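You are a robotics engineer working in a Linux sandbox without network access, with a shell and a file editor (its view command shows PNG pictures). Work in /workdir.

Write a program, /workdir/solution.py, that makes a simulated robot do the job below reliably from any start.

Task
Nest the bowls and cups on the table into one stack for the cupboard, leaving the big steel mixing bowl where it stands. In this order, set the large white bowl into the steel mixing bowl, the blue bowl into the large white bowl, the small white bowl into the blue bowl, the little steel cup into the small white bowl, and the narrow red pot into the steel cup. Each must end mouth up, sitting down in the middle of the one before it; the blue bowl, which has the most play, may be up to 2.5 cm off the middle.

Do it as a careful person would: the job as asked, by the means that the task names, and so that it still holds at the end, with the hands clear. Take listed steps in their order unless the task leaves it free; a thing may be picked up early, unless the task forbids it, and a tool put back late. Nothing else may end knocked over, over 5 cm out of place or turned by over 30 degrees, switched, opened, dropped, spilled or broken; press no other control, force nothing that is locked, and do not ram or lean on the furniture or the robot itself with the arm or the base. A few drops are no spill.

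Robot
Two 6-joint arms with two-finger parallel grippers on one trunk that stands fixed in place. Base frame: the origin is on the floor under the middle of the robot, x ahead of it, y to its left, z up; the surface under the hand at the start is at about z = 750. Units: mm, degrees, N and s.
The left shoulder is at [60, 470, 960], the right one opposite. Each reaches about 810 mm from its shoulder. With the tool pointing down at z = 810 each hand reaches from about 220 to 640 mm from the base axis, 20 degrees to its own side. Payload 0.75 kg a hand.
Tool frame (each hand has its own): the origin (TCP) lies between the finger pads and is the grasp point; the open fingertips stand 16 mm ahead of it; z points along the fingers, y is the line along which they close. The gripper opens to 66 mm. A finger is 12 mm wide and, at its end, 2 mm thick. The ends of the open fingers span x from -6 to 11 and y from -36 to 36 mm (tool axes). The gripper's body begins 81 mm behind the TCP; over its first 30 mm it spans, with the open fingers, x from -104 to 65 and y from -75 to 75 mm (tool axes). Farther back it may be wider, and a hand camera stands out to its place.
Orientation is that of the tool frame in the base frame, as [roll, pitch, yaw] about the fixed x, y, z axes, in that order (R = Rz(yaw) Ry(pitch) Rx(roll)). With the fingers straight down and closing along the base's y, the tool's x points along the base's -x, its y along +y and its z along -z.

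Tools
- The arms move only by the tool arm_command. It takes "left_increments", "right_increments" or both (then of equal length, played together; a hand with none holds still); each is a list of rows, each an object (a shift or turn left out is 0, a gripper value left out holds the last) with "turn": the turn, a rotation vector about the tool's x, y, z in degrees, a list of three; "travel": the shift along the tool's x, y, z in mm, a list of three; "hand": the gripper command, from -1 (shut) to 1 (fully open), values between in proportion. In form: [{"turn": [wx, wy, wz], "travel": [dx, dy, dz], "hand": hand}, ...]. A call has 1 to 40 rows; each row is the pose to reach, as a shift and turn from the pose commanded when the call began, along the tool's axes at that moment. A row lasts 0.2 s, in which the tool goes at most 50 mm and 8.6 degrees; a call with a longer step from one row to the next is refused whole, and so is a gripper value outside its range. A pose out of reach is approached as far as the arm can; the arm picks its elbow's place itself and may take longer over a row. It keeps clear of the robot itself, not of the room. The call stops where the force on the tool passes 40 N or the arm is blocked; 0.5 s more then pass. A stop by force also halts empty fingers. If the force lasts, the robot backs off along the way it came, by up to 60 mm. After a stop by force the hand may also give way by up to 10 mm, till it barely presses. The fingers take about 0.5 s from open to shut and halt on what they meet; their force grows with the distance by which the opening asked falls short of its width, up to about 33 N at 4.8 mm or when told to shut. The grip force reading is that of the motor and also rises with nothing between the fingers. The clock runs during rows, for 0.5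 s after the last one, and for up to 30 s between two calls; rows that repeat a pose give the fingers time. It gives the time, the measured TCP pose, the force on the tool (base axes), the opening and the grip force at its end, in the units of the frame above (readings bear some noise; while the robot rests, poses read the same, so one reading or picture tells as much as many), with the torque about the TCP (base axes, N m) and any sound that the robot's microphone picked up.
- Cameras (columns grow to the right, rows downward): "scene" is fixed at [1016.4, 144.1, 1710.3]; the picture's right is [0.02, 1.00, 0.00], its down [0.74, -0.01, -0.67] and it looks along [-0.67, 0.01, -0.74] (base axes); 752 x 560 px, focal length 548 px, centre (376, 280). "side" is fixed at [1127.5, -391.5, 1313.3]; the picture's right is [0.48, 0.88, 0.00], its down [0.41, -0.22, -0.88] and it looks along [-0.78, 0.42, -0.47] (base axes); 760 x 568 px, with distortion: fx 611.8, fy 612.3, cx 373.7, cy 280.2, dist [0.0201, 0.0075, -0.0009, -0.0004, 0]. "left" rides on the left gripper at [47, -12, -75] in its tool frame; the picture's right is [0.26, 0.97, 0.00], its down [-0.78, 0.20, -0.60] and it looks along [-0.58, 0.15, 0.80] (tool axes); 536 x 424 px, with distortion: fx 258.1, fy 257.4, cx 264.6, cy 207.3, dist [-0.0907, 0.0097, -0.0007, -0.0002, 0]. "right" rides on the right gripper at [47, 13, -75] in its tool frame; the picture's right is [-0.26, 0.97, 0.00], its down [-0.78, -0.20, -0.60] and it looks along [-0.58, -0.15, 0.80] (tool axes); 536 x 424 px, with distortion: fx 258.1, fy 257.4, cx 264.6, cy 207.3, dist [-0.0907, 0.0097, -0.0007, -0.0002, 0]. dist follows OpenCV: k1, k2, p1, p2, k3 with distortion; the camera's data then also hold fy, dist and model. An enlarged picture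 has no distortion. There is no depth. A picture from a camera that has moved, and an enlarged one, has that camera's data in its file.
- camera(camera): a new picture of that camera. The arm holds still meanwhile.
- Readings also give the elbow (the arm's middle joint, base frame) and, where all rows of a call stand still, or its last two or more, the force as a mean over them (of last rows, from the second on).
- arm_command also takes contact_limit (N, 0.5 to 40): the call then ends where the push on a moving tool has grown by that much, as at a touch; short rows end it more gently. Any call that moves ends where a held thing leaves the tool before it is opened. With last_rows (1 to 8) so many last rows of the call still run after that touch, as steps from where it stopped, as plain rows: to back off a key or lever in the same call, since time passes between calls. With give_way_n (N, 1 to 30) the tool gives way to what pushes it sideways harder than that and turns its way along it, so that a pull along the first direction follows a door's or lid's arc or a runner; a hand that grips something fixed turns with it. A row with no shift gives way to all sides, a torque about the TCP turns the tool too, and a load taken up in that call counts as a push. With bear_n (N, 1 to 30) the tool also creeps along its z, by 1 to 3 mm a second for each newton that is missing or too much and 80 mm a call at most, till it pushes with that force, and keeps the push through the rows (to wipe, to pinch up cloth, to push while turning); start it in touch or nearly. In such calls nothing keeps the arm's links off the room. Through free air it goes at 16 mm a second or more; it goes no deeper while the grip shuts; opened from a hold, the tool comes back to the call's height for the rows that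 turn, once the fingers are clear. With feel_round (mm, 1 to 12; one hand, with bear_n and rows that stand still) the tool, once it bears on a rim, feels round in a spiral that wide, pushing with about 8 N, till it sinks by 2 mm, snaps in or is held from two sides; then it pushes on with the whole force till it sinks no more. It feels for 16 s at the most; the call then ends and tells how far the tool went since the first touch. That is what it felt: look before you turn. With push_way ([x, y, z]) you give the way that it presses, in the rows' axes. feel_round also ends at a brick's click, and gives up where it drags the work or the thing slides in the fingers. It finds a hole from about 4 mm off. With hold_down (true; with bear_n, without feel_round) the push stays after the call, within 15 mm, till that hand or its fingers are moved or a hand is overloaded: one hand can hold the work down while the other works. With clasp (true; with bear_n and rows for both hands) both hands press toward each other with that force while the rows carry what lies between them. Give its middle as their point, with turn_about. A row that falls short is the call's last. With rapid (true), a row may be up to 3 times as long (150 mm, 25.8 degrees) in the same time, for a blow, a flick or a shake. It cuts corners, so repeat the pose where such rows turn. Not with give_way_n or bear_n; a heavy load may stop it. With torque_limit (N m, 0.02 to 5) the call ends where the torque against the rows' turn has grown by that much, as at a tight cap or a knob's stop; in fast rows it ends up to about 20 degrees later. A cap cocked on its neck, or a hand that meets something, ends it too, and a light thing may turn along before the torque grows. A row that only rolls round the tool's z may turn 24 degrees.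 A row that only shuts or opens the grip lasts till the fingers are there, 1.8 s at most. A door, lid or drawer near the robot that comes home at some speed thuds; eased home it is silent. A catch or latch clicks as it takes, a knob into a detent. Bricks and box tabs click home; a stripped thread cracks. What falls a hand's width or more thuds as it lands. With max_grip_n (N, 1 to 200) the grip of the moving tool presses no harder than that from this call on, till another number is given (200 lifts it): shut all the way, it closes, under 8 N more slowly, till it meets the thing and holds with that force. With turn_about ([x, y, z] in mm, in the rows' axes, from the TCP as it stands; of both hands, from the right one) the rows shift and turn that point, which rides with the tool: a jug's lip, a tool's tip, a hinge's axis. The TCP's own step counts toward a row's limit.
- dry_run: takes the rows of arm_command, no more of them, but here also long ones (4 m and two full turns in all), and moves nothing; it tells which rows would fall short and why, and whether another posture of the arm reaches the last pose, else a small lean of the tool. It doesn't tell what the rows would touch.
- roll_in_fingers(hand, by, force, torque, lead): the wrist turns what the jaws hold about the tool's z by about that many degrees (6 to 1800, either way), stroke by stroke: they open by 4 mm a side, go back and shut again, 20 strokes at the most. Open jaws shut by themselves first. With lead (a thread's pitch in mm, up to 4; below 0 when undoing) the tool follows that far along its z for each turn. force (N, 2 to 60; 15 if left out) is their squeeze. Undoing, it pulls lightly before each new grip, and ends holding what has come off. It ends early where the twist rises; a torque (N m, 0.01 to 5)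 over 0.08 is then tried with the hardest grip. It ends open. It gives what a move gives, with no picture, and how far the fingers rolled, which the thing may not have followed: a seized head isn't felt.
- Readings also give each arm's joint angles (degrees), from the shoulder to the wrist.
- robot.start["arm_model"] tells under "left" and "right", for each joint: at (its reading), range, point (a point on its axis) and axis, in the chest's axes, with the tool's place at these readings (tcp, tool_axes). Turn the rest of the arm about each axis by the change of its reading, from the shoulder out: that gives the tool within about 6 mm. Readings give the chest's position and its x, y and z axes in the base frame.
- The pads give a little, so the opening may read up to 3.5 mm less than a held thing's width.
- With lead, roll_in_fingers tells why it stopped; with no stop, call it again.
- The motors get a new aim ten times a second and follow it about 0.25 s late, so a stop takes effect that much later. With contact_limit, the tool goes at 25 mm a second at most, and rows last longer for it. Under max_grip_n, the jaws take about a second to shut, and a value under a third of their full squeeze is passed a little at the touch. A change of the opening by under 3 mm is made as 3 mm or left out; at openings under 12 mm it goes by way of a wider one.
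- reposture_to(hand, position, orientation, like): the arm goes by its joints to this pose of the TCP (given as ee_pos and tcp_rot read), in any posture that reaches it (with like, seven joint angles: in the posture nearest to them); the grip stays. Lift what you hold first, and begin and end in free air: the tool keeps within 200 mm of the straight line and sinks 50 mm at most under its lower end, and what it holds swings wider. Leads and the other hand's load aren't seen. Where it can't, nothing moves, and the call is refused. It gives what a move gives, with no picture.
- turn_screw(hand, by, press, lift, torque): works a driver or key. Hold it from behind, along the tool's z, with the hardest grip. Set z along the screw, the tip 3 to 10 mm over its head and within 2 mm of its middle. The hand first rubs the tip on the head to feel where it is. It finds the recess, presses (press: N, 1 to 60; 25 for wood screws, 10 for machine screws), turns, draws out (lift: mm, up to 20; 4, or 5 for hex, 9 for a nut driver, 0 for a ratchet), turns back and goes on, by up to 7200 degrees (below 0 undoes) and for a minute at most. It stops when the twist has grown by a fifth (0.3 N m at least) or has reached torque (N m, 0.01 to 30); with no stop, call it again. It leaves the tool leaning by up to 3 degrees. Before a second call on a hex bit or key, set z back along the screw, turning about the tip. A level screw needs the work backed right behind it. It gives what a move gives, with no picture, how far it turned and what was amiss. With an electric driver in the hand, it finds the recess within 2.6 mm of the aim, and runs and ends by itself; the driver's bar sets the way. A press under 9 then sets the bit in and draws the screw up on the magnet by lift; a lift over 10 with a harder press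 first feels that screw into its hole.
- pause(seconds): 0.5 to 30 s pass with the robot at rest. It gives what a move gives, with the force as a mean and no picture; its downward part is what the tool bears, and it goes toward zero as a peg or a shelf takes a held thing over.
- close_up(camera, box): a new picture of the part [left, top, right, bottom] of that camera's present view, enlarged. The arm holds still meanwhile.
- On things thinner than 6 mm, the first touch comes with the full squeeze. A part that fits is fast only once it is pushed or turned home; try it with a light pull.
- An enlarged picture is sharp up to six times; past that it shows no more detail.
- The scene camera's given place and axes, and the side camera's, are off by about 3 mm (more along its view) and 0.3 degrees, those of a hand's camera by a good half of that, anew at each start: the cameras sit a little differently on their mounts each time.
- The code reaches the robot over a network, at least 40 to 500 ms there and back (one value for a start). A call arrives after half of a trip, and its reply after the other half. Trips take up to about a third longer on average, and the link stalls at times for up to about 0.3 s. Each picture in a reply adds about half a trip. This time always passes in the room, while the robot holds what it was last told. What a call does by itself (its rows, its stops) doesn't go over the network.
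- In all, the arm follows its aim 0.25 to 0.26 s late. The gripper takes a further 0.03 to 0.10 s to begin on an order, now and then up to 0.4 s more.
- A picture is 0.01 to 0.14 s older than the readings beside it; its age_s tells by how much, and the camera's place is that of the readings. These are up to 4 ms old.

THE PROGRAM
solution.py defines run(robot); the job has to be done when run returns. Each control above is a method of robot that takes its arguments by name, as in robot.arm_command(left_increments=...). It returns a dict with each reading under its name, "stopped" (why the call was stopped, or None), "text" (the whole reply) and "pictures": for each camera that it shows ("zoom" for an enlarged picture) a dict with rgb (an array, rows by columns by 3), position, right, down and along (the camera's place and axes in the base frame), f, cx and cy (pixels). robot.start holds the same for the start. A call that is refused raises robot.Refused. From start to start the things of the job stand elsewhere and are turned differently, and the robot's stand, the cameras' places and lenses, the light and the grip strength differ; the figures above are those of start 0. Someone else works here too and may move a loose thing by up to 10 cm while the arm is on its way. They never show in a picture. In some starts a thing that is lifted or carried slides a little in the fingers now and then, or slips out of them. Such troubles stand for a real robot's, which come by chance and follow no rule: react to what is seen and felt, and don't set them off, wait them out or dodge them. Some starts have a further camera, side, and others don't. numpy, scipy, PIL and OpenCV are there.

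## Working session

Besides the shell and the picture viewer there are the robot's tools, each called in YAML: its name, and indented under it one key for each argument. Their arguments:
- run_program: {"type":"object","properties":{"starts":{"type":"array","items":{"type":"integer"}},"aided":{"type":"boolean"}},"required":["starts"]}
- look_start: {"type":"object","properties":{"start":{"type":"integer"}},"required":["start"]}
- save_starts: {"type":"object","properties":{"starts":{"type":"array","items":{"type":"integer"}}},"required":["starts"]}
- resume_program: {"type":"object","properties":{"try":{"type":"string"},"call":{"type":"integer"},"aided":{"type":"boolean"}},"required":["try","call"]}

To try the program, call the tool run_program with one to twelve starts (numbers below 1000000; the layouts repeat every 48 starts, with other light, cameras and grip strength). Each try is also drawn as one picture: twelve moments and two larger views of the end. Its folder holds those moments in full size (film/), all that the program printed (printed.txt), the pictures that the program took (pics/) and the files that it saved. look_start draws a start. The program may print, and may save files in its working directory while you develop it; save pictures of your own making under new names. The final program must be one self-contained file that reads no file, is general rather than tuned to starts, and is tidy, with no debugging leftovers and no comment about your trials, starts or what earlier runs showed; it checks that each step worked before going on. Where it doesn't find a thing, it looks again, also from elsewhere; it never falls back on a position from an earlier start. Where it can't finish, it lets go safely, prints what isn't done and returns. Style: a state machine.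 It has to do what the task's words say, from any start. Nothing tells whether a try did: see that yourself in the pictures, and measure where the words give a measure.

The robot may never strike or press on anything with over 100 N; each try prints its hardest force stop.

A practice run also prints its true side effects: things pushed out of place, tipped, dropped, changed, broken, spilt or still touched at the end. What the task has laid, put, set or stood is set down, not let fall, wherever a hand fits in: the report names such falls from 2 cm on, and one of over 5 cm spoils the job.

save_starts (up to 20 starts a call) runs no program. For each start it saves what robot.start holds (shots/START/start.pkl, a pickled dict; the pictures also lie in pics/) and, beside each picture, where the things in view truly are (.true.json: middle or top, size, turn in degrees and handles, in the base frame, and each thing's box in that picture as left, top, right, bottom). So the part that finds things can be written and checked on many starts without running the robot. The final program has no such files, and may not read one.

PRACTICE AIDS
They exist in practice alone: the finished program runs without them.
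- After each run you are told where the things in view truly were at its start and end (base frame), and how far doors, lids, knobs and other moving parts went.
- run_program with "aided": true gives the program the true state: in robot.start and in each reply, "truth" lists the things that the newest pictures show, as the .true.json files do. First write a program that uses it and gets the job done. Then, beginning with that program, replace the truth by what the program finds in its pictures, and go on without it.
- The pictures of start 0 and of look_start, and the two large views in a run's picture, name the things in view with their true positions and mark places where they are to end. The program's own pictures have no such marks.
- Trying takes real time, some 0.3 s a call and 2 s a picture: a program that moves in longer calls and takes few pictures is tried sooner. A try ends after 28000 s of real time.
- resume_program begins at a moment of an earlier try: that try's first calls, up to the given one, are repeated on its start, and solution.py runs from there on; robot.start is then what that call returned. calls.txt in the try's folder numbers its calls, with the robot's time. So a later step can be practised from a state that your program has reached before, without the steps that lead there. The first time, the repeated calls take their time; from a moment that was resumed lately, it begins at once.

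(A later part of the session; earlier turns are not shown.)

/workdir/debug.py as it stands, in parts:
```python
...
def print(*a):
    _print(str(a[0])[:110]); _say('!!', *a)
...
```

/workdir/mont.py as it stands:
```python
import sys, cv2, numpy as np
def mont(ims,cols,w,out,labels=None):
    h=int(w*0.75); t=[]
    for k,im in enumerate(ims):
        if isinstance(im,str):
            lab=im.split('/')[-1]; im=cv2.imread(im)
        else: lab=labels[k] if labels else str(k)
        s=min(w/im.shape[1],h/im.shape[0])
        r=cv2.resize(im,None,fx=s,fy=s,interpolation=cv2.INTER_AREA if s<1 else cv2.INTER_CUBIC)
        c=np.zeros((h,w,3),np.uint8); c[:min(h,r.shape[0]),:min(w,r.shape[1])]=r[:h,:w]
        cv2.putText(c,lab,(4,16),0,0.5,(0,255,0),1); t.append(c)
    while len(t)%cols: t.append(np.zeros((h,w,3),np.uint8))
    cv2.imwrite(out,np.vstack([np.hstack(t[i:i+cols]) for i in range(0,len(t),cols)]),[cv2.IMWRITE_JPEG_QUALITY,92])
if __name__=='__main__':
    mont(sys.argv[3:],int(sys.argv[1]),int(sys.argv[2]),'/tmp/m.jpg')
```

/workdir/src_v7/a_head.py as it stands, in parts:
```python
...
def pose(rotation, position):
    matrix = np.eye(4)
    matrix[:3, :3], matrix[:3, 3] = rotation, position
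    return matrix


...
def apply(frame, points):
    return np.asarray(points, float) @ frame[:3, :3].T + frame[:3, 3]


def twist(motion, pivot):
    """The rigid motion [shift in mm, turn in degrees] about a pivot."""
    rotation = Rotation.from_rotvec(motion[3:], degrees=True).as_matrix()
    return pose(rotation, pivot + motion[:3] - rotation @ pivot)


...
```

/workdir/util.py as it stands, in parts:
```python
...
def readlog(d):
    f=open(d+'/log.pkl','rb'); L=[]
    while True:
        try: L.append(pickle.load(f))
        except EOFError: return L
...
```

```bash
cd /workdir && for r in 026_start16 026_start19 026_start21 026_start23 029_start27 029_start31 029_start32 036_start43; do echo "## $r"; tac runs/$r/dbg.txt | awk '/== release red/{f=1} f{print} /STACK steel cup/{if(f)exit}' | tac | awk 'NR==1{print} /== lower red/{f=1;next} f' | grep -v "look\|==" | sed 's/ gap [0-9.]*//' | awk 'NR!=2' | head -5 | cut -c1-120; done; grep -n "== lower red\|== carry red" runs/034_start4[47]/dbg.txt runs/029_start3[45]/dbg.txt
```

```text
## 026_start16
 STACK steel cup 1.0/1.00 mid [478.4 -56. 832.5] ax [-1.3 -1. ] err [2.4 -1. 0.5] T.tilt 1 [-2. 0.] [476.0, -55.0, 832.0
 212 go r [459. -83. 976.] [51. 32. 62. -19. 73. -100.] miss [1.5 -0.5 -0.3 0.1 0.2 -0.3] F 10
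 held [6.9 -28.5 3.5] [21. -3.8] mid [477.8 -58.6 935.9] ax [-1.9 -0.9] err [0.8 -1.6 0.9] T.tilt 2
 214 go r [460. -82. 896.] [51. 36. 71. -20. 61. -96.] miss [1. -1.2 0.7 -0. -0.3 0.2] F 7
 held [6.9 -28.4 3.4] [21.1 -4. ] mid [478.7 -57.4 855.6] ax [-2.4 -0.6] err [-0.3 -1.4 1.6] T.tilt 2
## 026_start19
 STACK steel cup 1.0/0.93 mid [487.5 50.8 832.5] ax [-1. 1.7] err [1.5 2.8 0.5] T.tilt 2 [-2. 2.] [486.0, 48.0, 832.0]
 148 go r [489. 26. 975.] [54. 45. 43. -17. 62. -153.] miss [-1.5 1.9 -0.4 -0.2 0.1 0.2] F 10
 held [6.1 -27.1 -0.2] [27.9 1.3] mid [481.9 53.3 935.8] ax [-3.6 -1.7] err [-0.1 1.3 4.8] T.tilt 3
 150 go r [495. 25. 898.] [53. 52. 45. -17. 57. -152.] miss [-0.1 -0.9 1.8 0.1 -0. 0. ] F 21
 held [6.1 -27.1 -0.3] [27.7 0.9] mid [487.1 50.8 855.7] ax [-1.9 1.6] err [1.1 0.8 2.7] T.tilt 2
## 026_start21
 STACK steel cup 1.0/0.82 mid [482. -10.7 832.5] ax [-1. -0.9] err [1. -4.7 0.5] T.tilt 2 [0. -2.] [481.0, -6.0, 832.0]
 150 go r [467. -47. 974.] [54. 41. 48. -22. 78. -118.] miss [0.4 -2.2 -2.2 -0.1 0.3 -0.2] F 10
 held [2.6 -28.2 1.5] [20.5 0.2] mid [478.5 -17.1 934.9] ax [-3.2 -4.3] err [-0.5 -5.1 2.9] T.tilt 6
 152 go r [471. -40. 897.] [54. 48. 49. -23. 74. -116.] miss [-1.2 -1.2 -0.5 -0. 0. -0.1] F 2
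 held [2.7 -28.2 1.4] [20.5 0.1] mid [480.8 -12.9 853.9] ax [-1.5 -0.2] err [-0.2 -5.9 1.9] T.tilt 2
## 026_start23
 STACK steel cup 1.0/1.00 mid [484.3 -6.6 832.5] ax [-0.9 -0.4] err [1.3 -0.6 0.5] T.tilt 1 [0. 0.] [483.0, -6.0, 832.0]
 142 go r [465. -41. 974.] [52. 39. 51. -18. 75. -112.] miss [0.5 -1.1 -0.4 0. 0.1 -0.1] F 15
 held [7.5 -29.9 3.1] [21.9 -1.7] mid [481.1 -11.2 935.4] ax [-3.8 -3.6] err [1.1 -1.2 1.4] T.tilt 5
 144 go r [469. -37. 895.] [52. 46. 52. -18. 71. -111.] miss [-0.1 -1.7 -1.1 -0.1 0. -0.2] F 3
 held [7.5 -29.8 2.9] [21.9 -1.8] mid [483.9 -8.5 853.7] ax [-1.2 0.3] err [0.9 -0.5 1.7] T.tilt 1
## 029_start27
 STACK steel cup 1.0/0.85 mid [489.1 -54.9 832.5] ax [-1.5 -0.5] err [1.1 -2.9 0.5] T.tilt 2 [-2. -2.] [488.0, -52.0, 83
 153 go r [459. -78. 976.] [53. 38. 53. -24. 82. -90.] miss [-1. -1.2 -1.4 -0. 0.4 -0.3] F 7
 held [6.4 -27.9 5.1] [20.6 -3.4] mid [483.6 -57.7 934.2] ax [-2.5 -2.4] err [0.6 -2.7 1.2] T.tilt 4
 155 go r [465. -75. 899.] [53. 43. 58. -25. 73. -88.] miss [0.6 -0.9 1.3 0.2 -0.1 -0.1] F 2
 held [6.4 -27.8 5. ] [20.6 -3.5] mid [488.6 -55.7 856.7] ax [-1.4 -0.1] err [0.6 -2.7 1.7] T.tilt 2
## 029_start31
 STACK steel cup 1.0/1.00 mid [474.1 -60.9 832.5] ax [0.5 1.1] err [1.1 -4.9 0.5] T.tilt 1 [0. 2.] [473.0, -56.0, 832.0]
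 139 go r [451. -84. 972.] [53. 38. 53. -26. 84. -94.] miss [-0.8 0.4 -2.4 -0.1 0.1 -0.2] F 18
 held [6.4 -27.8 0.5] [21.7 -1.5] mid [472.9 -61.1 932.9] ax [-2.7 -2. ] err [-0.1 -6.1 1.9] T.tilt 4
 141 go r [455. -82. 894.] [53. 45. 55. -25. 80. -93.] miss [-0.1 -1.1 -1.1 -0. 0.2 -0.2] F 15
 held [6.4 -27.6 0.2] [21.6 -1.6] mid [474.1 -62.2 854.2] ax [0.3 1.8] err [0.1 -6.2 2.2] T.tilt 1
## 029_start32
 STACK steel cup 1.0/1.00 mid [496.5 43.1 832.5] ax [-0.8 0.3] err [3.5 -0.9 0.5] T.tilt 1 [0. 0.] [493.0, 44.0, 832.0]
 153 go r [495. 11. 972.] [55. 41. 53. -28. 56. -127.] miss [0.4 -0.2 -2.2 -0.2 0.1 -0. ] F 17
 held [5.3 -28.2 -0.2] [32.5 -0.3] mid [494.6 39.9 934.7] ax [-2.2 -3.4] err [4.6 -2.1 3.7] T.tilt 4
 155 go r [499. 14. 895.] [56. 48. 53. -31. 53. -124.] miss [0.1 -0.8 1.2 -0. -0.1 -0.3] F 17
 held [5.3 -28.1 -0.3] [32.3 -0.3] mid [496.3 42.7 855.6] ax [-2.1 0.4] err [4.3 -2.3 2.6] T.tilt 1
## 036_start43
 STACK steel cup 1.0/1.00 mid [491.1 35.2 832.5] ax [-1.2 2. ] err [3.1 -4.8 0.5] T.tilt 2 [-2. 2.] [488.0, 40.0, 832.0]
 478 go l [463. 65. 975.] [51. 40. 50. -20. 84. -93.] miss [-2. -0.3 1.8 -0.1 -0. 0.1] F 23
 held [4.9 27.9 0. ] [21.4 0.7] mid [485.3 40.9 937.3] ax [-3.1 4.8] err [2.3 -4.1 2.3] T.tilt 7
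 480 go l [469. 60. 895.] [51. 47. 52. -21. 79. -91.] miss [-1.2 1.7 0.6 0.1 0.1 0.1] F 2
 481 go l [470. 58. 893.] [52. 47. 51. -21. 79. -91.] miss [-0.1 -0.5 -1. 0.2 -0.2 -0.1] F 3
runs/034_start44/dbg.txt:636:== carry red pot call 497 t=1346.0
runs/034_start44/dbg.txt:639:== lower red pot call 498 t=1355.6
runs/034_start47/dbg.txt:520:== carry red pot call 400 t=954.7
runs/034_start47/dbg.txt:523:== lower red pot call 402 t=965.2
runs/029_start34/dbg.txt:203:== carry red pot call 138 t=263.6
runs/029_start34/dbg.txt:206:== lower red pot call 139 t=272.3
runs/029_start35/dbg.txt:199:== carry red pot call 137 t=301.3
runs/029_start35/dbg.txt:202:== lower red pot call 138 t=308.8
```

```bash
cd /workdir && python3 - <<'EOF'
from dev import *
for run,n in (('runs/034_start44',503),('runs/034_start47',407),('runs/036_start41',523),('runs/029_start35',143),('runs/026_start21',152)):
    L=[x for x in readlog(run) if x[0]!='state']; name,tag,k,o=L[n]; hand=list(k)[0].split('_')[0]
    prev=[x for x in L[:n] if x[0]=='arm_command'][-1][3]
    T=pose(Rotation.from_euler('xyz',prev[hand+'_tcp_rot'],degrees=True).as_matrix(),prev[hand+'_ee_pos'])
    foot=T[:3,:3].T@[0,0,-85]
    print(run,np.array(prev[hand+'_joint angles']),np.array(o[hand+'_joint angles']))
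    print(np.array([apply(T@twist(np.r_[r['travel'],r['turn']],np.zeros(3)),foot)-apply(T,foot) for r in k[hand+'_increments']]).T.round(1))
EOF
```

```text
runs/034_start44 [  52.2   41.1    0.    47.7  -15.7   72.9 -125.5] [  52.    48.9    0.    46.8  -15.    70.7 -125.1]
[[ -0.   -2.6  -7.5 -12.8 -15.8 -16.1 -18.7 -18.2 -17.5 -16.8 -15.8 -14.7 -11.9 -10.6  -9.4  -8.3  -7.4  -6.7  -6.1  -5.7  -5.4  -5.3  -2.1  -2.2  -2.2  -2.2]
 [  3.3   0.7  -4.5  -9.9 -12.8 -13.1 -16.4 -15.7 -14.9 -13.9 -12.4 -10.9 -10.3  -8.6  -7.   -5.6  -4.4  -3.5  -2.7  -2.2  -1.8  -1.7   2.4   2.4   2.4   2.4]
 [ 10.8  10.4   9.9   9.5   9.4   9.4 -16.  -18.7 -21.9 -26.  -31.3 -37.7 -44.7 -52.7 -60.7 -68.3 -74.9 -80.5 -84.9 -88.3 -91.2 -91.6 -75.7 -76.1 -76.1 -76.1]]
runs/034_start47 [  51.8   43.5    0.    45.9  -12.5   60.2 -151.9] [  51.4   51.7    0.    44.4  -12.3   58.3 -151.5]
[[  2.3  -0.4  -5.3  -8.5  -8.7 -11.5 -11.  -10.3  -9.5  -7.3  -6.2  -5.   -3.7  -2.6  -1.5  -0.7  -0.    0.5   0.8   1.1   1.2   4.6   4.6   4.6   4.6]
 [  0.2  -3.9 -11.5 -16.4 -16.8 -19.9 -19.2 -18.4 -17.4 -17.  -15.6 -14.  -12.4 -10.9  -9.5  -8.4  -7.5  -6.9  -6.4  -6.   -6.   -1.7  -1.7  -1.7  -1.7]
 [ 12.9  13.1  13.6  14.   14.  -14.7 -17.6 -20.9 -25.3 -30.6 -37.4 -45.2 -53.5 -62.  -70.  -77.1 -82.9 -87.6 -91.2 -94.2 -94.6 -76.5 -76.9 -77.  -77. ]]
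runs/036_start41 [ 58.8  39.5   0.   50.7 -24.3  84.4 -91.5] [ 58.6  47.7   0.   50.5 -24.3  81.1 -90.2]
[[ -1.   -3.6  -6.2  -9.3  -9.6 -11.8 -11.3 -10.8 -10.1  -9.2  -8.3  -7.3  -6.2  -5.2  -2.8  -2.1  -1.5  -1.1  -0.8  -0.5  -0.5   2.3   2.3   2.3   2.3]
 [ -1.9  -6.  -11.4 -16.1 -16.5 -20.  -19.2 -18.3 -16.9 -15.6 -13.9 -12.2 -10.4  -8.7  -8.   -6.7  -5.7  -5.   -4.4  -3.9  -3.9   0.6   0.6   0.6   0.6]
 [  0.6   0.6  10.7  10.8  10.8 -12.7 -15.5 -18.7 -22.9 -28.3 -34.8 -42.3 -50.4 -58.5 -65.7 -72.5 -78.2 -82.6 -86.1 -89.  -89.4 -74.8 -75.2 -75.2 -75.2]]
runs/029_start35 [ 52.7  38.    0.   53.6 -23.8  79.7 -98.6] [ 53.   45.7   0.   54.2 -24.3  75.7 -96.3]
[[ -1.1  -1.1  -1.6  -1.7  -2.8  -3.   -3.2  -3.   -3.1  -3.1   1.2  -1.2  -5.5  -5.7  -9.5  -9.1  -8.4  -7.6  -5.1  -4.3  -3.7  -3.4  -3.4  -0.3  -0.3  -0.3  -0.3]
 [  1.1   1.    1.4   1.1  -0.   -0.3  -0.4  -0.4  -0.5  -0.5  -5.7  -3.3  -1.6  -1.4   3.3   2.8   1.7   0.5   0.2  -0.9  -1.7  -2.2  -2.2  -6.2  -6.2  -6.2  -6.2]
 [-14.3 -17.1 -22.  -28.1 -35.5 -43.1 -49.4 -53.7 -56.6 -57.  -31.5 -30.8 -30.4 -30.3 -54.6 -57.4 -61.9 -68.3 -75.2 -82.  -86.8 -89.8 -90.1 -75.3 -75.7 -75.7 -75.7]]
runs/026_start21 [  53.8   41.1    0.    47.5  -22.6   77.9 -118.1] [  54.1   48.6    0.    48.2  -23.3   73.9 -116.3]
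[[ -2.3  -2.2  -1.8  -1.7  -1.6  -3.4  -3.4  -3.4  -3.5  -3.6  -3.8  -4.   -4.1  -4.9  -5.   -5.   -2.6]
 [ -2.9  -2.7  -2.1  -1.8  -1.4   0.6   0.9   1.2   1.3   1.4   1.4   1.3   1.3   0.3   0.3   0.2   3.5]
 [-15.7 -18.5 -21.8 -26.  -31.4 -38.1 -45.6 -53.8 -61.9 -69.7 -76.5 -82.1 -86.6 -91.2 -94.  -94.4 -79.7]]
```

```bash
cd /workdir && ls && wc -l src/*.py && cat build.sh && cat src/a_head.py src/c_arm.py
```

```text
__pycache__
build.sh
debug.py
dev.py
ed.py
exp1.py
exp10.py
exp11.py
exp2.py
exp3.py
exp4.py
exp5.py
exp6.py
exp7.py
exp8.py
exp9.py
kin0.py
lib0.py
mont.py
pics
prof.py
runs
seek
seek_scene.pk
shots
solution.py
src
src_v1
src_v2
src_v3
src_v4
src_v5_righting
src_v6
src_v7
start0
t_afar.py
t_cal.py
t_cup.py
t_cuptilt.py
t_depth.py
t_end.py
t_ev.py
t_evdata.py
t_false.py
t_flip.py
t_flip2.py
t_flip3.py
t_force.py
t_held.py
t_lag.py
t_lying.py
t_plan.py
t_post.py
t_reach.py
t_right.py
t_rows.py
t_scene.py
t_seekdata.py
t_settle.py
t_slide.py
t_tau.py
t_tip.py
t_tip2.py
t_truth.py
util.py
  187 src/a_head.py
  383 src/b_vision.py
  319 src/c_arm.py
  267 src/d_plan.py
  516 src/e_job.py
 1672 total
#!/bin/bash
cd /workdir
if [ "$1" = final ]; then cat src/*.py > solution.py; else cat src/*.py debug.py $2 > solution.py; fi
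python3 -m py_compile solution.py && wc -l solution.py
"""Nest five bowls and cups, in order, in the steel mixing bowl.

Every vessel is known by its rim, a circle of known size. Rims are fitted to the
edges in the pictures; the same fits tell how far a hand truly is from where its
motors say, and how a vessel sits in the fingers. A vessel is pinched by its wall,
carried over the stack, lowered under the eye of the hand's camera and let go when
it sits. A state machine (class Job) checks each step before it takes the next.
"""
from contextlib import suppress
from dataclasses import dataclass, replace
from itertools import product

import cv2
import numpy as np
from scipy.spatial.transform import Rotation

TABLE_Z = 750.0
SHELF_EDGE_X, SHELF_TOP_Z = 180.0, 840.0    # the robot's own shelf, which bears the arms
UP = np.array([0.0, 0.0, 1.0])
HANDS = ("left", "right")


# ---------------------------------------------------------------- the vessels

@dataclass(frozen=True)
class Vessel:
    """Shape (mm) of a vessel, and how it is held and nested."""
    name: str
    colour: str
    outline: tuple    # (height, outer radius), from the foot to the rim
    lip: float        # width of the rim's top
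    seat: float       # height of its foot over the foot of the vessel it sits in
    play: float       # how far off that vessel's middle it may end
    aim: float        # how exactly it is brought over that middle
    lean: float       # slope of the wall under the rim, degrees
    bite: float       # how far the fingertips reach down the wall
    weight: float     # N
    rock: float       # degrees by which it may be tipped as it is set down
    short: float = 0  # it stops this far over its seat, to keep the outer finger off the rim round it

    @property
    def height(self):
        return self.outline[-1][0]

    @property
    def radius(self):
        return self.outline[-1][1]

    @property
    def narrow(self):
        return self.radius < 50

    def rim_height(self, tilt):
        """How high the middle of the rim is over the table when the vessel rests on it at this tilt."""
        cosine, sine = np.cos(np.radians(tilt)), np.sin(np.radians(tilt))
        return max((self.height - level) * cosine + radius * sine for level, radius in self.outline)


MIXING_BOWL = Vessel("steel mixing bowl", "steel", ((0, 52), (25, 85), (65, 111), (119, 123), (124.7, 129.6)),
                     lip=6.7, seat=0, play=0, aim=0, lean=0, bite=0, weight=0, rock=0)
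LARGE_BOWL = Vessel("large white bowl", "white", ((0, 42), (10, 46), (35, 74), (65, 91), (116, 104.4)),
                    lip=4.6, seat=4, play=12, aim=2.5, lean=12, bite=35, weight=6.0, rock=7.2)
BLUE_BOWL = Vessel("blue bowl", "blue", ((0, 30), (8, 33), (22, 51), (42, 64), (71, 71.5)),
                   lip=4.3, seat=11, play=18, aim=3.5, lean=13, bite=25, weight=2.7, rock=18)
SMALL_BOWL = Vessel("small white bowl", "white", ((0, 26), (8, 29), (22, 45), (42, 56), (69, 63.7)),
                    lip=4.4, seat=11, play=9, aim=2, lean=12, bite=22, weight=2.2, rock=7.5)
STEEL_CUP = Vessel("steel cup", "steel", ((0, 35), (75, 39.5)),
                   lip=1.9, seat=19, play=9, aim=0.9, lean=3, bite=24, weight=1.2, rock=0)
RED_POT = Vessel("red pot", "red", ((0, 30), (85, 31.8)),
                 lip=3.0, seat=5.5, play=8, aim=1.8, lean=1.5, bite=15, weight=1.5, rock=0, short=6)
STACK = (MIXING_BOWL, LARGE_BOWL, BLUE_BOWL, SMALL_BOWL, STEEL_CUP, RED_POT)


# ------------------------------------------------------------------- geometry

def unit(v):
    return v / np.maximum(np.linalg.norm(v, axis=-1, keepdims=True), 1e-9)


def turn(axis, degrees):
    """Rotation matrix about the x (0), y (1) or z (2) axis."""
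    c, s = np.cos(np.radians(degrees)), np.sin(np.radians(degrees))
    return np.roll([[1, 0, 0], [0, c, -s], [0, s, c]], (axis, axis), (0, 1))


def pose(rotation, position):
    matrix = np.eye(4)
    matrix[:3, :3], matrix[:3, 3] = rotation, position
    return matrix


def shifted(frame, offset):
    return pose(frame[:3, :3], frame[:3, 3] + offset)


def apply(frame, points):
    return np.asarray(points, float) @ frame[:3, :3].T + frame[:3, 3]


def twist(motion, pivot):
    """The rigid motion [shift in mm, turn in degrees] about a pivot."""
    rotation = Rotation.from_rotvec(motion[3:], degrees=True).as_matrix()
    return pose(rotation, pivot + motion[:3] - rotation @ pivot)


def motion_between(start, end):
    """The [shift, turn] that takes one pose to another."""
    rotation = Rotation.from_matrix(end[:3, :3] @ start[:3, :3].T)
    return np.r_[end[:3, 3] - start[:3, 3], rotation.as_rotvec(degrees=True)]


def distance_between(start, end):
    """How far apart two poses are; a degree counts as a millimetre, height and heading count half."""
    return float(np.linalg.norm(motion_between(start, end) * [1, 1, 0.5, 1, 1, 0.5]))


def angle_between(a, b):
    return float(np.degrees(np.arccos(np.clip(a @ b, -1, 1))))


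@dataclass(frozen=True, eq=False)
class Rim:
    """Where a vessel is: the middle of its rim and the way its mouth faces."""
    vessel: Vessel
    centre: np.ndarray
    axis: np.ndarray

    @property
    def tilt(self):
        return angle_between(self.axis, UP)

    @property
    def foot(self):
        return self.centre - self.vessel.height * self.axis

    @property
    def middle(self):
        return (self.centre + self.foot) / 2

    @property
    def heading(self):
        return np.degrees(np.arctan2(self.axis[1], self.axis[0]))

    @property
    def surface(self):
        return np.vstack([self.foot + level * self.axis + radius * self.spokes(24) for level, radius in self.vessel.outline])

    def moved(self, frame):
        return Rim(self.vessel, apply(frame, self.centre), frame[:3, :3] @ self.axis)

    def spokes(self, count):
        """Unit vectors from the middle to evenly spaced points of the rim."""
        first = unit(np.cross(self.axis, np.eye(3)[np.argmin(np.abs(self.axis))]))
        angles = np.arange(count)[:, None] * 2 * np.pi / count
        return np.cos(angles) * first + np.sin(angles) * np.cross(self.axis, first)

    def cylindrical(self, points):
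        """Height over the foot and distance from the axis."""
        offset = points - self.foot
        height = offset @ self.axis
        return height, np.sqrt(np.maximum((offset ** 2).sum(-1) - height ** 2, 0))

    def distance(self, points, origin):
        """The least distance of the points from this vessel's wall; negative where they have crossed it from the origin."""
        levels, radii = np.transpose(self.vessel.outline)
        wall, half = np.linspace(0, levels[-1], 24), self.vessel.lip / 2
        height, distance = self.cylindrical(points)
        gaps = np.hypot(height[:, None] - wall, distance[:, None] + half - np.interp(wall, levels, radii)).min(1)
        inside = distance + half < np.interp(height, levels, radii)
        crossed = (height < levels[-1]) & (inside != (self.cylindrical(origin)[1] < radii[-1]))
        return float(np.where(crossed, -gaps, gaps).min() - half)

    def hides(self, eye, points):
        """Which of the points lie behind this vessel's wall, seen from the eye."""
        levels, radii = np.transpose(self.vessel.outline)
        height, distance = self.cylindrical(points)
        rise = self.cylindrical(eye)[0] - height
        beside = (height > 0) & (height < levels[-1])
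        inside = beside & (distance < np.interp(height, levels, radii))
        outside = (beside & ~inside) | (height <= 0)
        for level, radius in self.vessel.outline:
            share = (level - height) / np.where(np.abs(rise) < 1e-6, 1e-6, rise)
            crosses = (share > 0) & (share < 1)
            within = self.cylindrical(points + share[..., None] * (eye - points))[1] < radius
            inside, outside = inside | (crosses & within), outside | (crosses & ~within)
        return inside & outside


# ------------------------------------------------------------------- the arms

SHOULDER = np.array([60.0, -470.0, 960.0])    # of the right arm; the left one is its mirror image
UPPER_ARM = np.array([60.0, 0.0, 300.0])
FOREARM, WRIST_TO_TCP = 300.0, 199.8
EASY_REACH, FULL_REACH = 565.0, 597.0         # shoulder to wrist
STRETCHED = 68.0                              # elbow angle
JOINT_RANGE = np.array([[-60, -60, 22, -120, 8, -171], [120, 68, 172, 120, 122, 171]])
COMPLIANCE = np.array([0, 0.25, 0.13, 1.0, 0.55, 2.0])    # degrees for each N m of load
IDLE_LAG = np.array([0, 1.5, 0.4, 0, 0, 0])               # reading less command of joints that don't pull
ARM_WEIGHT, MOST_BURDEN = 15.4, 11.2    # N as if at the wrist; N m against which the shoulder still rises
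MOST_TURN = 160.0                       # degrees in one call
PARKED = np.array([-20.0, -25.0, 110.0, 0.0, 90.0, -90.0])
OVERLOOKS = np.array([[48, 0, 80, 0, 102, 48], [45, 20, 65, 0, 88, 45], [60, 15, 65, 0, 95, -30], [25, 10, 70, 0, 100, 25]], float)


class Trouble(Exception):
    """A step did not go as it should."""


def forward(joints):
    """Tool pose of the right arm."""
    upper = turn(2, joints[0]) @ turn(1, joints[1])
    fore = upper @ turn(1, joints[2] - 90)
    tool = fore @ turn(0, joints[3]) @ turn(1, joints[4]) @ turn(0, joints[5]) @ turn(1, 90)
    return pose(tool, SHOULDER + upper @ UPPER_ARM + FOREARM * fore[:, 0] + WRIST_TO_TCP * tool[:, 2])


def wrist_of(tool):
    return tool[:3, 3] - WRIST_TO_TCP * tool[:3, 2] - SHOULDER


def inverse(tool):
    """Joint angles of the right arm, elbow up."""
    wrist = wrist_of(tool)
    upper, span = np.linalg.norm(UPPER_ARM), np.linalg.norm(wrist)
    cosines = [(upper ** 2 + span ** 2 - FOREARM ** 2) / (2 * upper * span),
               (upper ** 2 + FOREARM ** 2 - span ** 2) / (2 * upper * FOREARM), wrist[2] / span]
    at_shoulder, at_elbow, from_above = np.degrees(np.arccos(np.clip(cosines, -1, 1)))
    waist, crook = np.degrees(np.arctan2([wrist[1], UPPER_ARM[0]], [wrist[0], UPPER_ARM[2]]))
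    shoulder, elbow = from_above - at_shoulder - crook, 180 - at_elbow + crook
    rest = (turn(2, waist) @ turn(1, shoulder + elbow - 90)).T @ tool[:3, :3] @ turn(1, -90)
    hand = np.arctan2([rest[1, 0], np.hypot(*rest[0, 1:]), rest[0, 1]], [-rest[2, 0], rest[0, 0], rest[0, 2]])
    return np.r_[waist, shoulder, elbow, np.degrees(hand)]


def joint_room(joints):
    """Degrees to the nearest end of a joint's working range."""
    return float(np.minimum(joints - JOINT_RANGE[0], JOINT_RANGE[1] - joints).min())


def leg(start, end, pace, straight=True):
    """Joints, row by row, on an eased way on which the hand swings about the waist and a level load stays level."""
    motion = motion_between(forward(start), forward(end))
    rows = int(max(np.linalg.norm(motion[:3]) / pace, np.linalg.norm(motion[3:]) / min(pace / 4, 6))) + 1
    shares = np.minimum(np.arange(rows + 2) / (rows + 0.15), 1)
    first, last = (forward(np.r_[0, joints[1:]]) for joints in (start, end))
    whole_turn = motion_between(first, last)[3:]
    path = []
    for share in shares - 0.08 * np.sin(2 * np.pi * shares):
        between = start + share * (end - start)
        rotation = Rotation.from_rotvec(share * whole_turn, degrees=True).as_matrix() @ first[:3, :3]
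        if straight:
            wrist = (1 - share) * wrist_of(first) + share * wrist_of(last)
        else:
            wrist = wrist_of(forward(np.r_[0, between[1:]]))
        path.append(np.r_[between[0], inverse(pose(rotation, SHOULDER + wrist + WRIST_TO_TCP * rotation[:, 2]))[1:]])
    return np.unwrap(path, period=360, axis=0)


def route(start, end, pace):
    """The legs of a move, at about pace mm a row.

    Where the shoulder and the elbow of a stretched arm turn against each other, their friction
    reads as a force that stops the call. There the joint that lifts the hand goes first.
    """
    path = leg(start, end, pace, straight=max(start[2], end[2]) > 54)
    opposed = np.diff(path[:, 1:3], axis=0).prod(1) < -1e-3
    rows = np.flatnonzero(opposed & (np.minimum(path[:-1, 2], path[1:, 2]) < STRETCHED))
    if len(rows) == 0:
        return [path]
    before, after = path[rows[0]], path[rows[-1] + 1]
    lifted = np.r_[after[0], np.minimum(before, after)[1:3], after[3:]]
    corner = inverse(shifted(forward(after), wrist_of(forward(lifted)) - wrist_of(forward(after)))).clip(*JOINT_RANGE)
    legs = ((start, before, True), (before, corner, False), (corner, after, False), (after, end, True))
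    return [leg(a, b, pace, straight) for a, b, straight in legs if np.abs(a - b).max() > 0.01]


class Arm:
    """One arm: where its hand truly is, and moves that allow for its soft, sticking joints."""

    def __init__(self, robot, hand):
        self.robot, self.hand = robot, hand
        self.side = 1 if hand == "left" else -1
        self.read(robot.start)
        self.commanded = self.joints - IDLE_LAG
        self.in_step = False    # whether the commanded joints are known for certain
        self.camera_mount = np.linalg.inv(self.as_read(self.joints)) @ camera_pose(robot.start["pictures"][hand])
        # What the readings miss: joint offsets, a shift along the tool's axes, and a drifting [shift, turn].
        self.errors = np.zeros(15)
        self.covariance = np.diag(np.r_[0.4, 0.4, 0.8, 1.5, 1.5, 2.5, [3.5] * 3, 6, 6, 2, [1.0] * 3] ** 2)
        self.looked_from = self.tool
        self.extra_lag = {1: np.zeros(6), -1: np.zeros(6)}
        self.held = None    # Rim, in the tool frame

    def mirrored(self, frame):
        mirror = np.diag([1, -self.side, 1, 1])
        return mirror @ frame @ mirror

    def as_read(self, joints):
        return self.mirrored(forward(joints))

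    def true_pose(self, joints, errors):
        tool = self.as_read(joints + errors[:6])
        tool = shifted(tool, tool[:3, :3] @ errors[6:9])
        return twist(errors[9:], tool[:3, 3]) @ tool

    @property
    def tool(self):
        return self.true_pose(self.joints, self.errors)

    @property
    def load(self):
        return self.held.moved(self.tool)

    @property
    def pinching(self):
        return 0.6 < self.gap < 15

    @property
    def limb(self):
        """Shoulder, elbow, wrist and the gripper's body."""
        tool = forward(self.joints)
        elbow = turn(2, self.joints[0]) @ turn(1, self.joints[1]) @ UPPER_ARM
        return np.array([SHOULDER, SHOULDER + elbow, SHOULDER + wrist_of(tool), apply(tool, (0, 0, -70))]) * [1, -self.side, 1]

    def plain(self, tool):
        """A true tool pose as the right arm's links would have to make it."""
        tool = twist(-self.errors[9:], tool[:3, 3]) @ tool
        return self.mirrored(shifted(tool, -tool[:3, :3] @ self.errors[6:9]))

    def joints_for(self, tool):
        return inverse(self.plain(tool)) - self.errors[:6]

    def span(self, tool):
        """From the shoulder to the wrist."""
        return wrist_of(self.plain(tool)) * [1, -self.side, 1]

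    def leant(self, tool, pivot, reach):
        """The pose, leant about the pivot as far as it takes to bring the wrist within this reach."""
        for _ in range(3 if np.linalg.norm(self.span(tool)) > reach else 0):
            span = self.span(tool)
            lean = (np.linalg.norm(span) - reach) / (SHOULDER[2] + span[2] - pivot[2])
            tool = twist(np.r_[0, 0, 0, np.degrees(lean) * unit(np.cross(span, UP))], pivot) @ tool
        return tool

    def raised(self, tool, offset):
        """The pose, shifted, and leant about the foot of its load so that the arm need not stretch further."""
        reach = np.clip(np.linalg.norm(self.span(tool)), EASY_REACH, FULL_REACH) + offset[2] / 70
        tool = shifted(tool, offset)
        return self.leant(tool, self.held.moved(tool).foot if self.held else tool[:3, 3], reach)

    def burden(self, tool, load):
        """The torque that the arm at this pose and its load put on the shoulder."""
        lever = load.centre * [1, -self.side, 1] - SHOULDER
        return (ARM_WEIGHT * np.hypot(*self.span(tool)[:2]) + load.vessel.weight * np.hypot(*lever[:2])) / 1000

    def spared(self, tool):
        """The pose, leant about the foot of a load too heavy for the shoulder, so that the shoulder need not rise."""
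        load = self.held and self.held.moved(tool)
        if load and self.burden(tool, load) > MOST_BURDEN:
            for lean in np.arange(0, 5, 0.2):
                leant = twist(np.r_[0, 0, 0, lean * unit(np.cross(UP, self.span(tool)))], load.foot) @ tool
                joints = self.joints_for(leant)
                if joints[1] > self.joints[1] - 0.05 and joint_room(joints) > -2:
                    return leant
        return tool

    def miss(self, tool):
        return distance_between(self.tool, self.spared(tool))

    def pose_doubt(self):
        """Covariance of the tool's [shift, turn], and how that depends on the errors."""
        tool = self.tool
        gone = np.linalg.norm(motion_between(self.looked_from, tool) * [1, 1, 1, 3, 3, 3])
        self.looked_from = tool
        self.unsettle(np.array([2.5, 2.5, 1.5, 0.4, 0.4, 0.3]) * np.clip(np.sqrt(gone / 200), 0.35, 1))
        sensitivity = np.column_stack([motion_between(tool, self.true_pose(self.joints, self.errors + 0.1 * nudge))
                                       for nudge in np.eye(15)]) * 10
        return sensitivity @ self.covariance @ sensitivity.T, sensitivity

    def unsettle(self, spread):
        self.covariance[9:, 9:] += np.diag(np.square(spread))

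    def learn(self, motion, after, before, sensitivity):
        """Take in a picture's word that the tool lies off by this motion."""
        gain = self.covariance @ sensitivity.T @ np.linalg.inv(before)
        self.errors += gain @ motion
        self.covariance -= 0.97 * gain @ (before - after) @ gain.T

    def read(self, reply):
        rotation = Rotation.from_euler("xyz", reply[self.hand + "_tcp_rot"], degrees=True).as_matrix()
        self.joints = inverse(self.mirrored(pose(rotation, reply[self.hand + "_ee_pos"])))
        self.gap = reply[self.hand + "_finger_gap"]

    def view(self):
        """A new picture from this hand's camera."""
        view = View(self.robot.camera(camera=self.hand)["pictures"][self.hand])
        self.joints = inverse(self.mirrored(view.frame @ np.linalg.inv(self.camera_mount)))
        view.frame = self.tool @ self.camera_mount
        view.mask_fingers(self.tool, self.gap)
        return view

    def usual_lag(self, joints, way):
        """Reading less command for joints that last turned this way (1 or -1)."""
        tool = self.as_read(joints)
        lag, reach = -0.19 * way * np.ones(6), np.hypot(*wrist_of(forward(joints))[:2])
        lag[1:3] = (reach / 700 - 0.38, 0) if way > 0 else (reach / 190 + 0.1, 0.8)
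        if self.held:
            rise = [apply(self.as_read(joints + nudge) - tool, self.held.centre)[2] for nudge in np.eye(6)]
            torque = -self.held.vessel.weight * np.degrees(rise) / 1000
            lag += COMPLIANCE * (torque - 0.35 * way * np.abs(torque))
        return lag

    def play(self, commands, gap=None):
        """Send joint commands as rows, with rows put between those that lie too far apart."""
        steps = [self.commanded]
        for joints in commands:
            motion = motion_between(self.as_read(steps[-1]), self.as_read(joints))
            parts = int(max(np.linalg.norm(motion[:3]) / 45, np.linalg.norm(motion[3:]) / 7.8)) + 1
            steps.extend(np.linspace(steps[-1], joints, parts + 1)[1:])
        while len(steps) > 1:
            origin, rows = np.linalg.inv(self.as_read(self.commanded)), []
            while len(steps) > 1 and len(rows) < 40 and not (rows and np.linalg.norm(rows[-1]["turn"]) > MOST_TURN):
                joints = steps.pop(1)
                motion = motion_between(np.eye(4), origin @ self.as_read(joints))
                rows.append({"travel": motion[:3].tolist(), "turn": motion[3:].tolist()})
            if gap is not None:
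                rows[0]["hand"] = gap / 33 - 1
            reply = self.robot.arm_command(**{self.hand + "_increments": rows})
            self.read(reply)
            self.commanded = joints
            if reply["stopped"] or "out of reach" in reply["text"]:
                self.commanded, self.in_step = self.joints - IDLE_LAG, False
                raise Trouble(reply["stopped"] or f"out of the {self.hand} arm's reach")
            if self.held and not self.pinching:
                raise Trouble(f"the wall of the {self.held.vessel.name} is not between the fingers")

    def go(self, goal, pace, gap=None):
        """One move to these joints, each led by its lag."""
        legs, least_room = route(self.joints, goal, pace), min(joint_room(self.joints), 0) - 3.5
        if joint_room(np.vstack(legs)) < least_room and not self.held:    # the wrist has to turn the long way round
            halfway = (self.joints + goal) / 2
            legs = route(self.joints, halfway, pace) + route(halfway, goal, pace)
        if joint_room(np.vstack(legs)) < least_room:
            raise Trouble(f"the {self.hand} arm cannot go there")
        commands, lag, last_ways = [], self.joints - self.commanded, np.zeros(6)
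        for path in legs:
            ways, turned_at, rows = np.zeros(6), path[0], []
            for joints in path[1:]:
                turning = np.abs(joints - turned_at) > [0.05, 0.08, 0.12, 0.15, 0.15, 0.3]
                ways = np.where(turning, np.sign(joints - turned_at), ways)
                turned_at = np.where(turning, joints, turned_at)
                ahead, back = (self.usual_lag(joints, way) + self.extra_lag[way] for way in (1, -1))
                # Of shoulder and elbow, the one that rests pulls a little the way that the other turns.
                lag[1:3] = ((ahead + back) / 2 + 0.3 * ways[1:3].sum() * (ahead - back))[1:3]
                lag = np.select([ways > 0, ways < 0], [ahead, back], lag)
                rows.append(joints - lag)
            # The first row takes up the slack of joints that reverse, so that all set off together.
            commands += [rows[0] - (path[1] - path[0])] + rows
            last_ways = np.where(ways == 0, last_ways, ways)
        if goal[2] < STRETCHED:
            # The last row eases the shoulder's pull against its friction; it stays where it is.
            lag[1] = (ahead + back)[1] / 2
            commands.append(goal - lag)
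        self.play(commands, gap)
        for way in (1, -1):
            gain = np.select([last_ways == way, last_ways == -way], [0.4, 0.25])
            self.extra_lag[way] = np.clip(self.extra_lag[way] + gain * (self.joints - goal), -0.8, 0.8)

    def move(self, tool, pace=30, within=None, gap=None):
        """Bring the hand to a true pose; with within (mm), trim till it is that near."""
        for _ in range(5):
            self.go(self.joints_for(self.spared(tool)), pace, gap)
            if within is None or self.miss(tool) < within:
                break

    def withdraw(self, offset, pace):
        """Take the empty hand off by this offset, as nearly as its joints allow."""
        self.go(self.joints_for(self.raised(self.tool, offset)).clip(*JOINT_RANGE), pace)

    def push(self, tool):
        """A slow move in touch with something; what it falls short by tells nothing about the joints."""
        lags = dict(self.extra_lag)
        self.move(tool, pace=6)
        self.extra_lag = lags

    def set_gap(self, gap):
        self.play([self.commanded] * 2, gap)

    def take_load(self, held):
        """Note that a vessel (or None) now hangs in the fingers."""
        weight = sum(rim.vessel.weight for rim in (held, self.held) if rim)
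        self.unsettle(weight * np.array([0.3, 0.3, 0.7, 0.2, 0.2, 0.05]))
        self.held = held
        self.extra_lag = {1: np.zeros(6), -1: np.zeros(6)}

    def get_in_step(self):
        """Empty and in free air: make the commanded pose known again, by one move to a pose given outright."""
        if not self.in_step:
            goal = self.joints - self.usual_lag(self.joints, -1)
            tool = self.as_read(goal)
            angles = Rotation.from_matrix(tool[:3, :3]).as_euler("xyz", degrees=True)
            self.read(self.robot.reposture_to(hand=self.hand, position=tool[:3, 3].tolist(), orientation=angles.tolist(),
                                              like=np.insert(goal, 2, 0).tolist()))
            self.commanded, self.in_step = goal, True
            self.extra_lag = {1: np.zeros(6), -1: np.zeros(6)}
```

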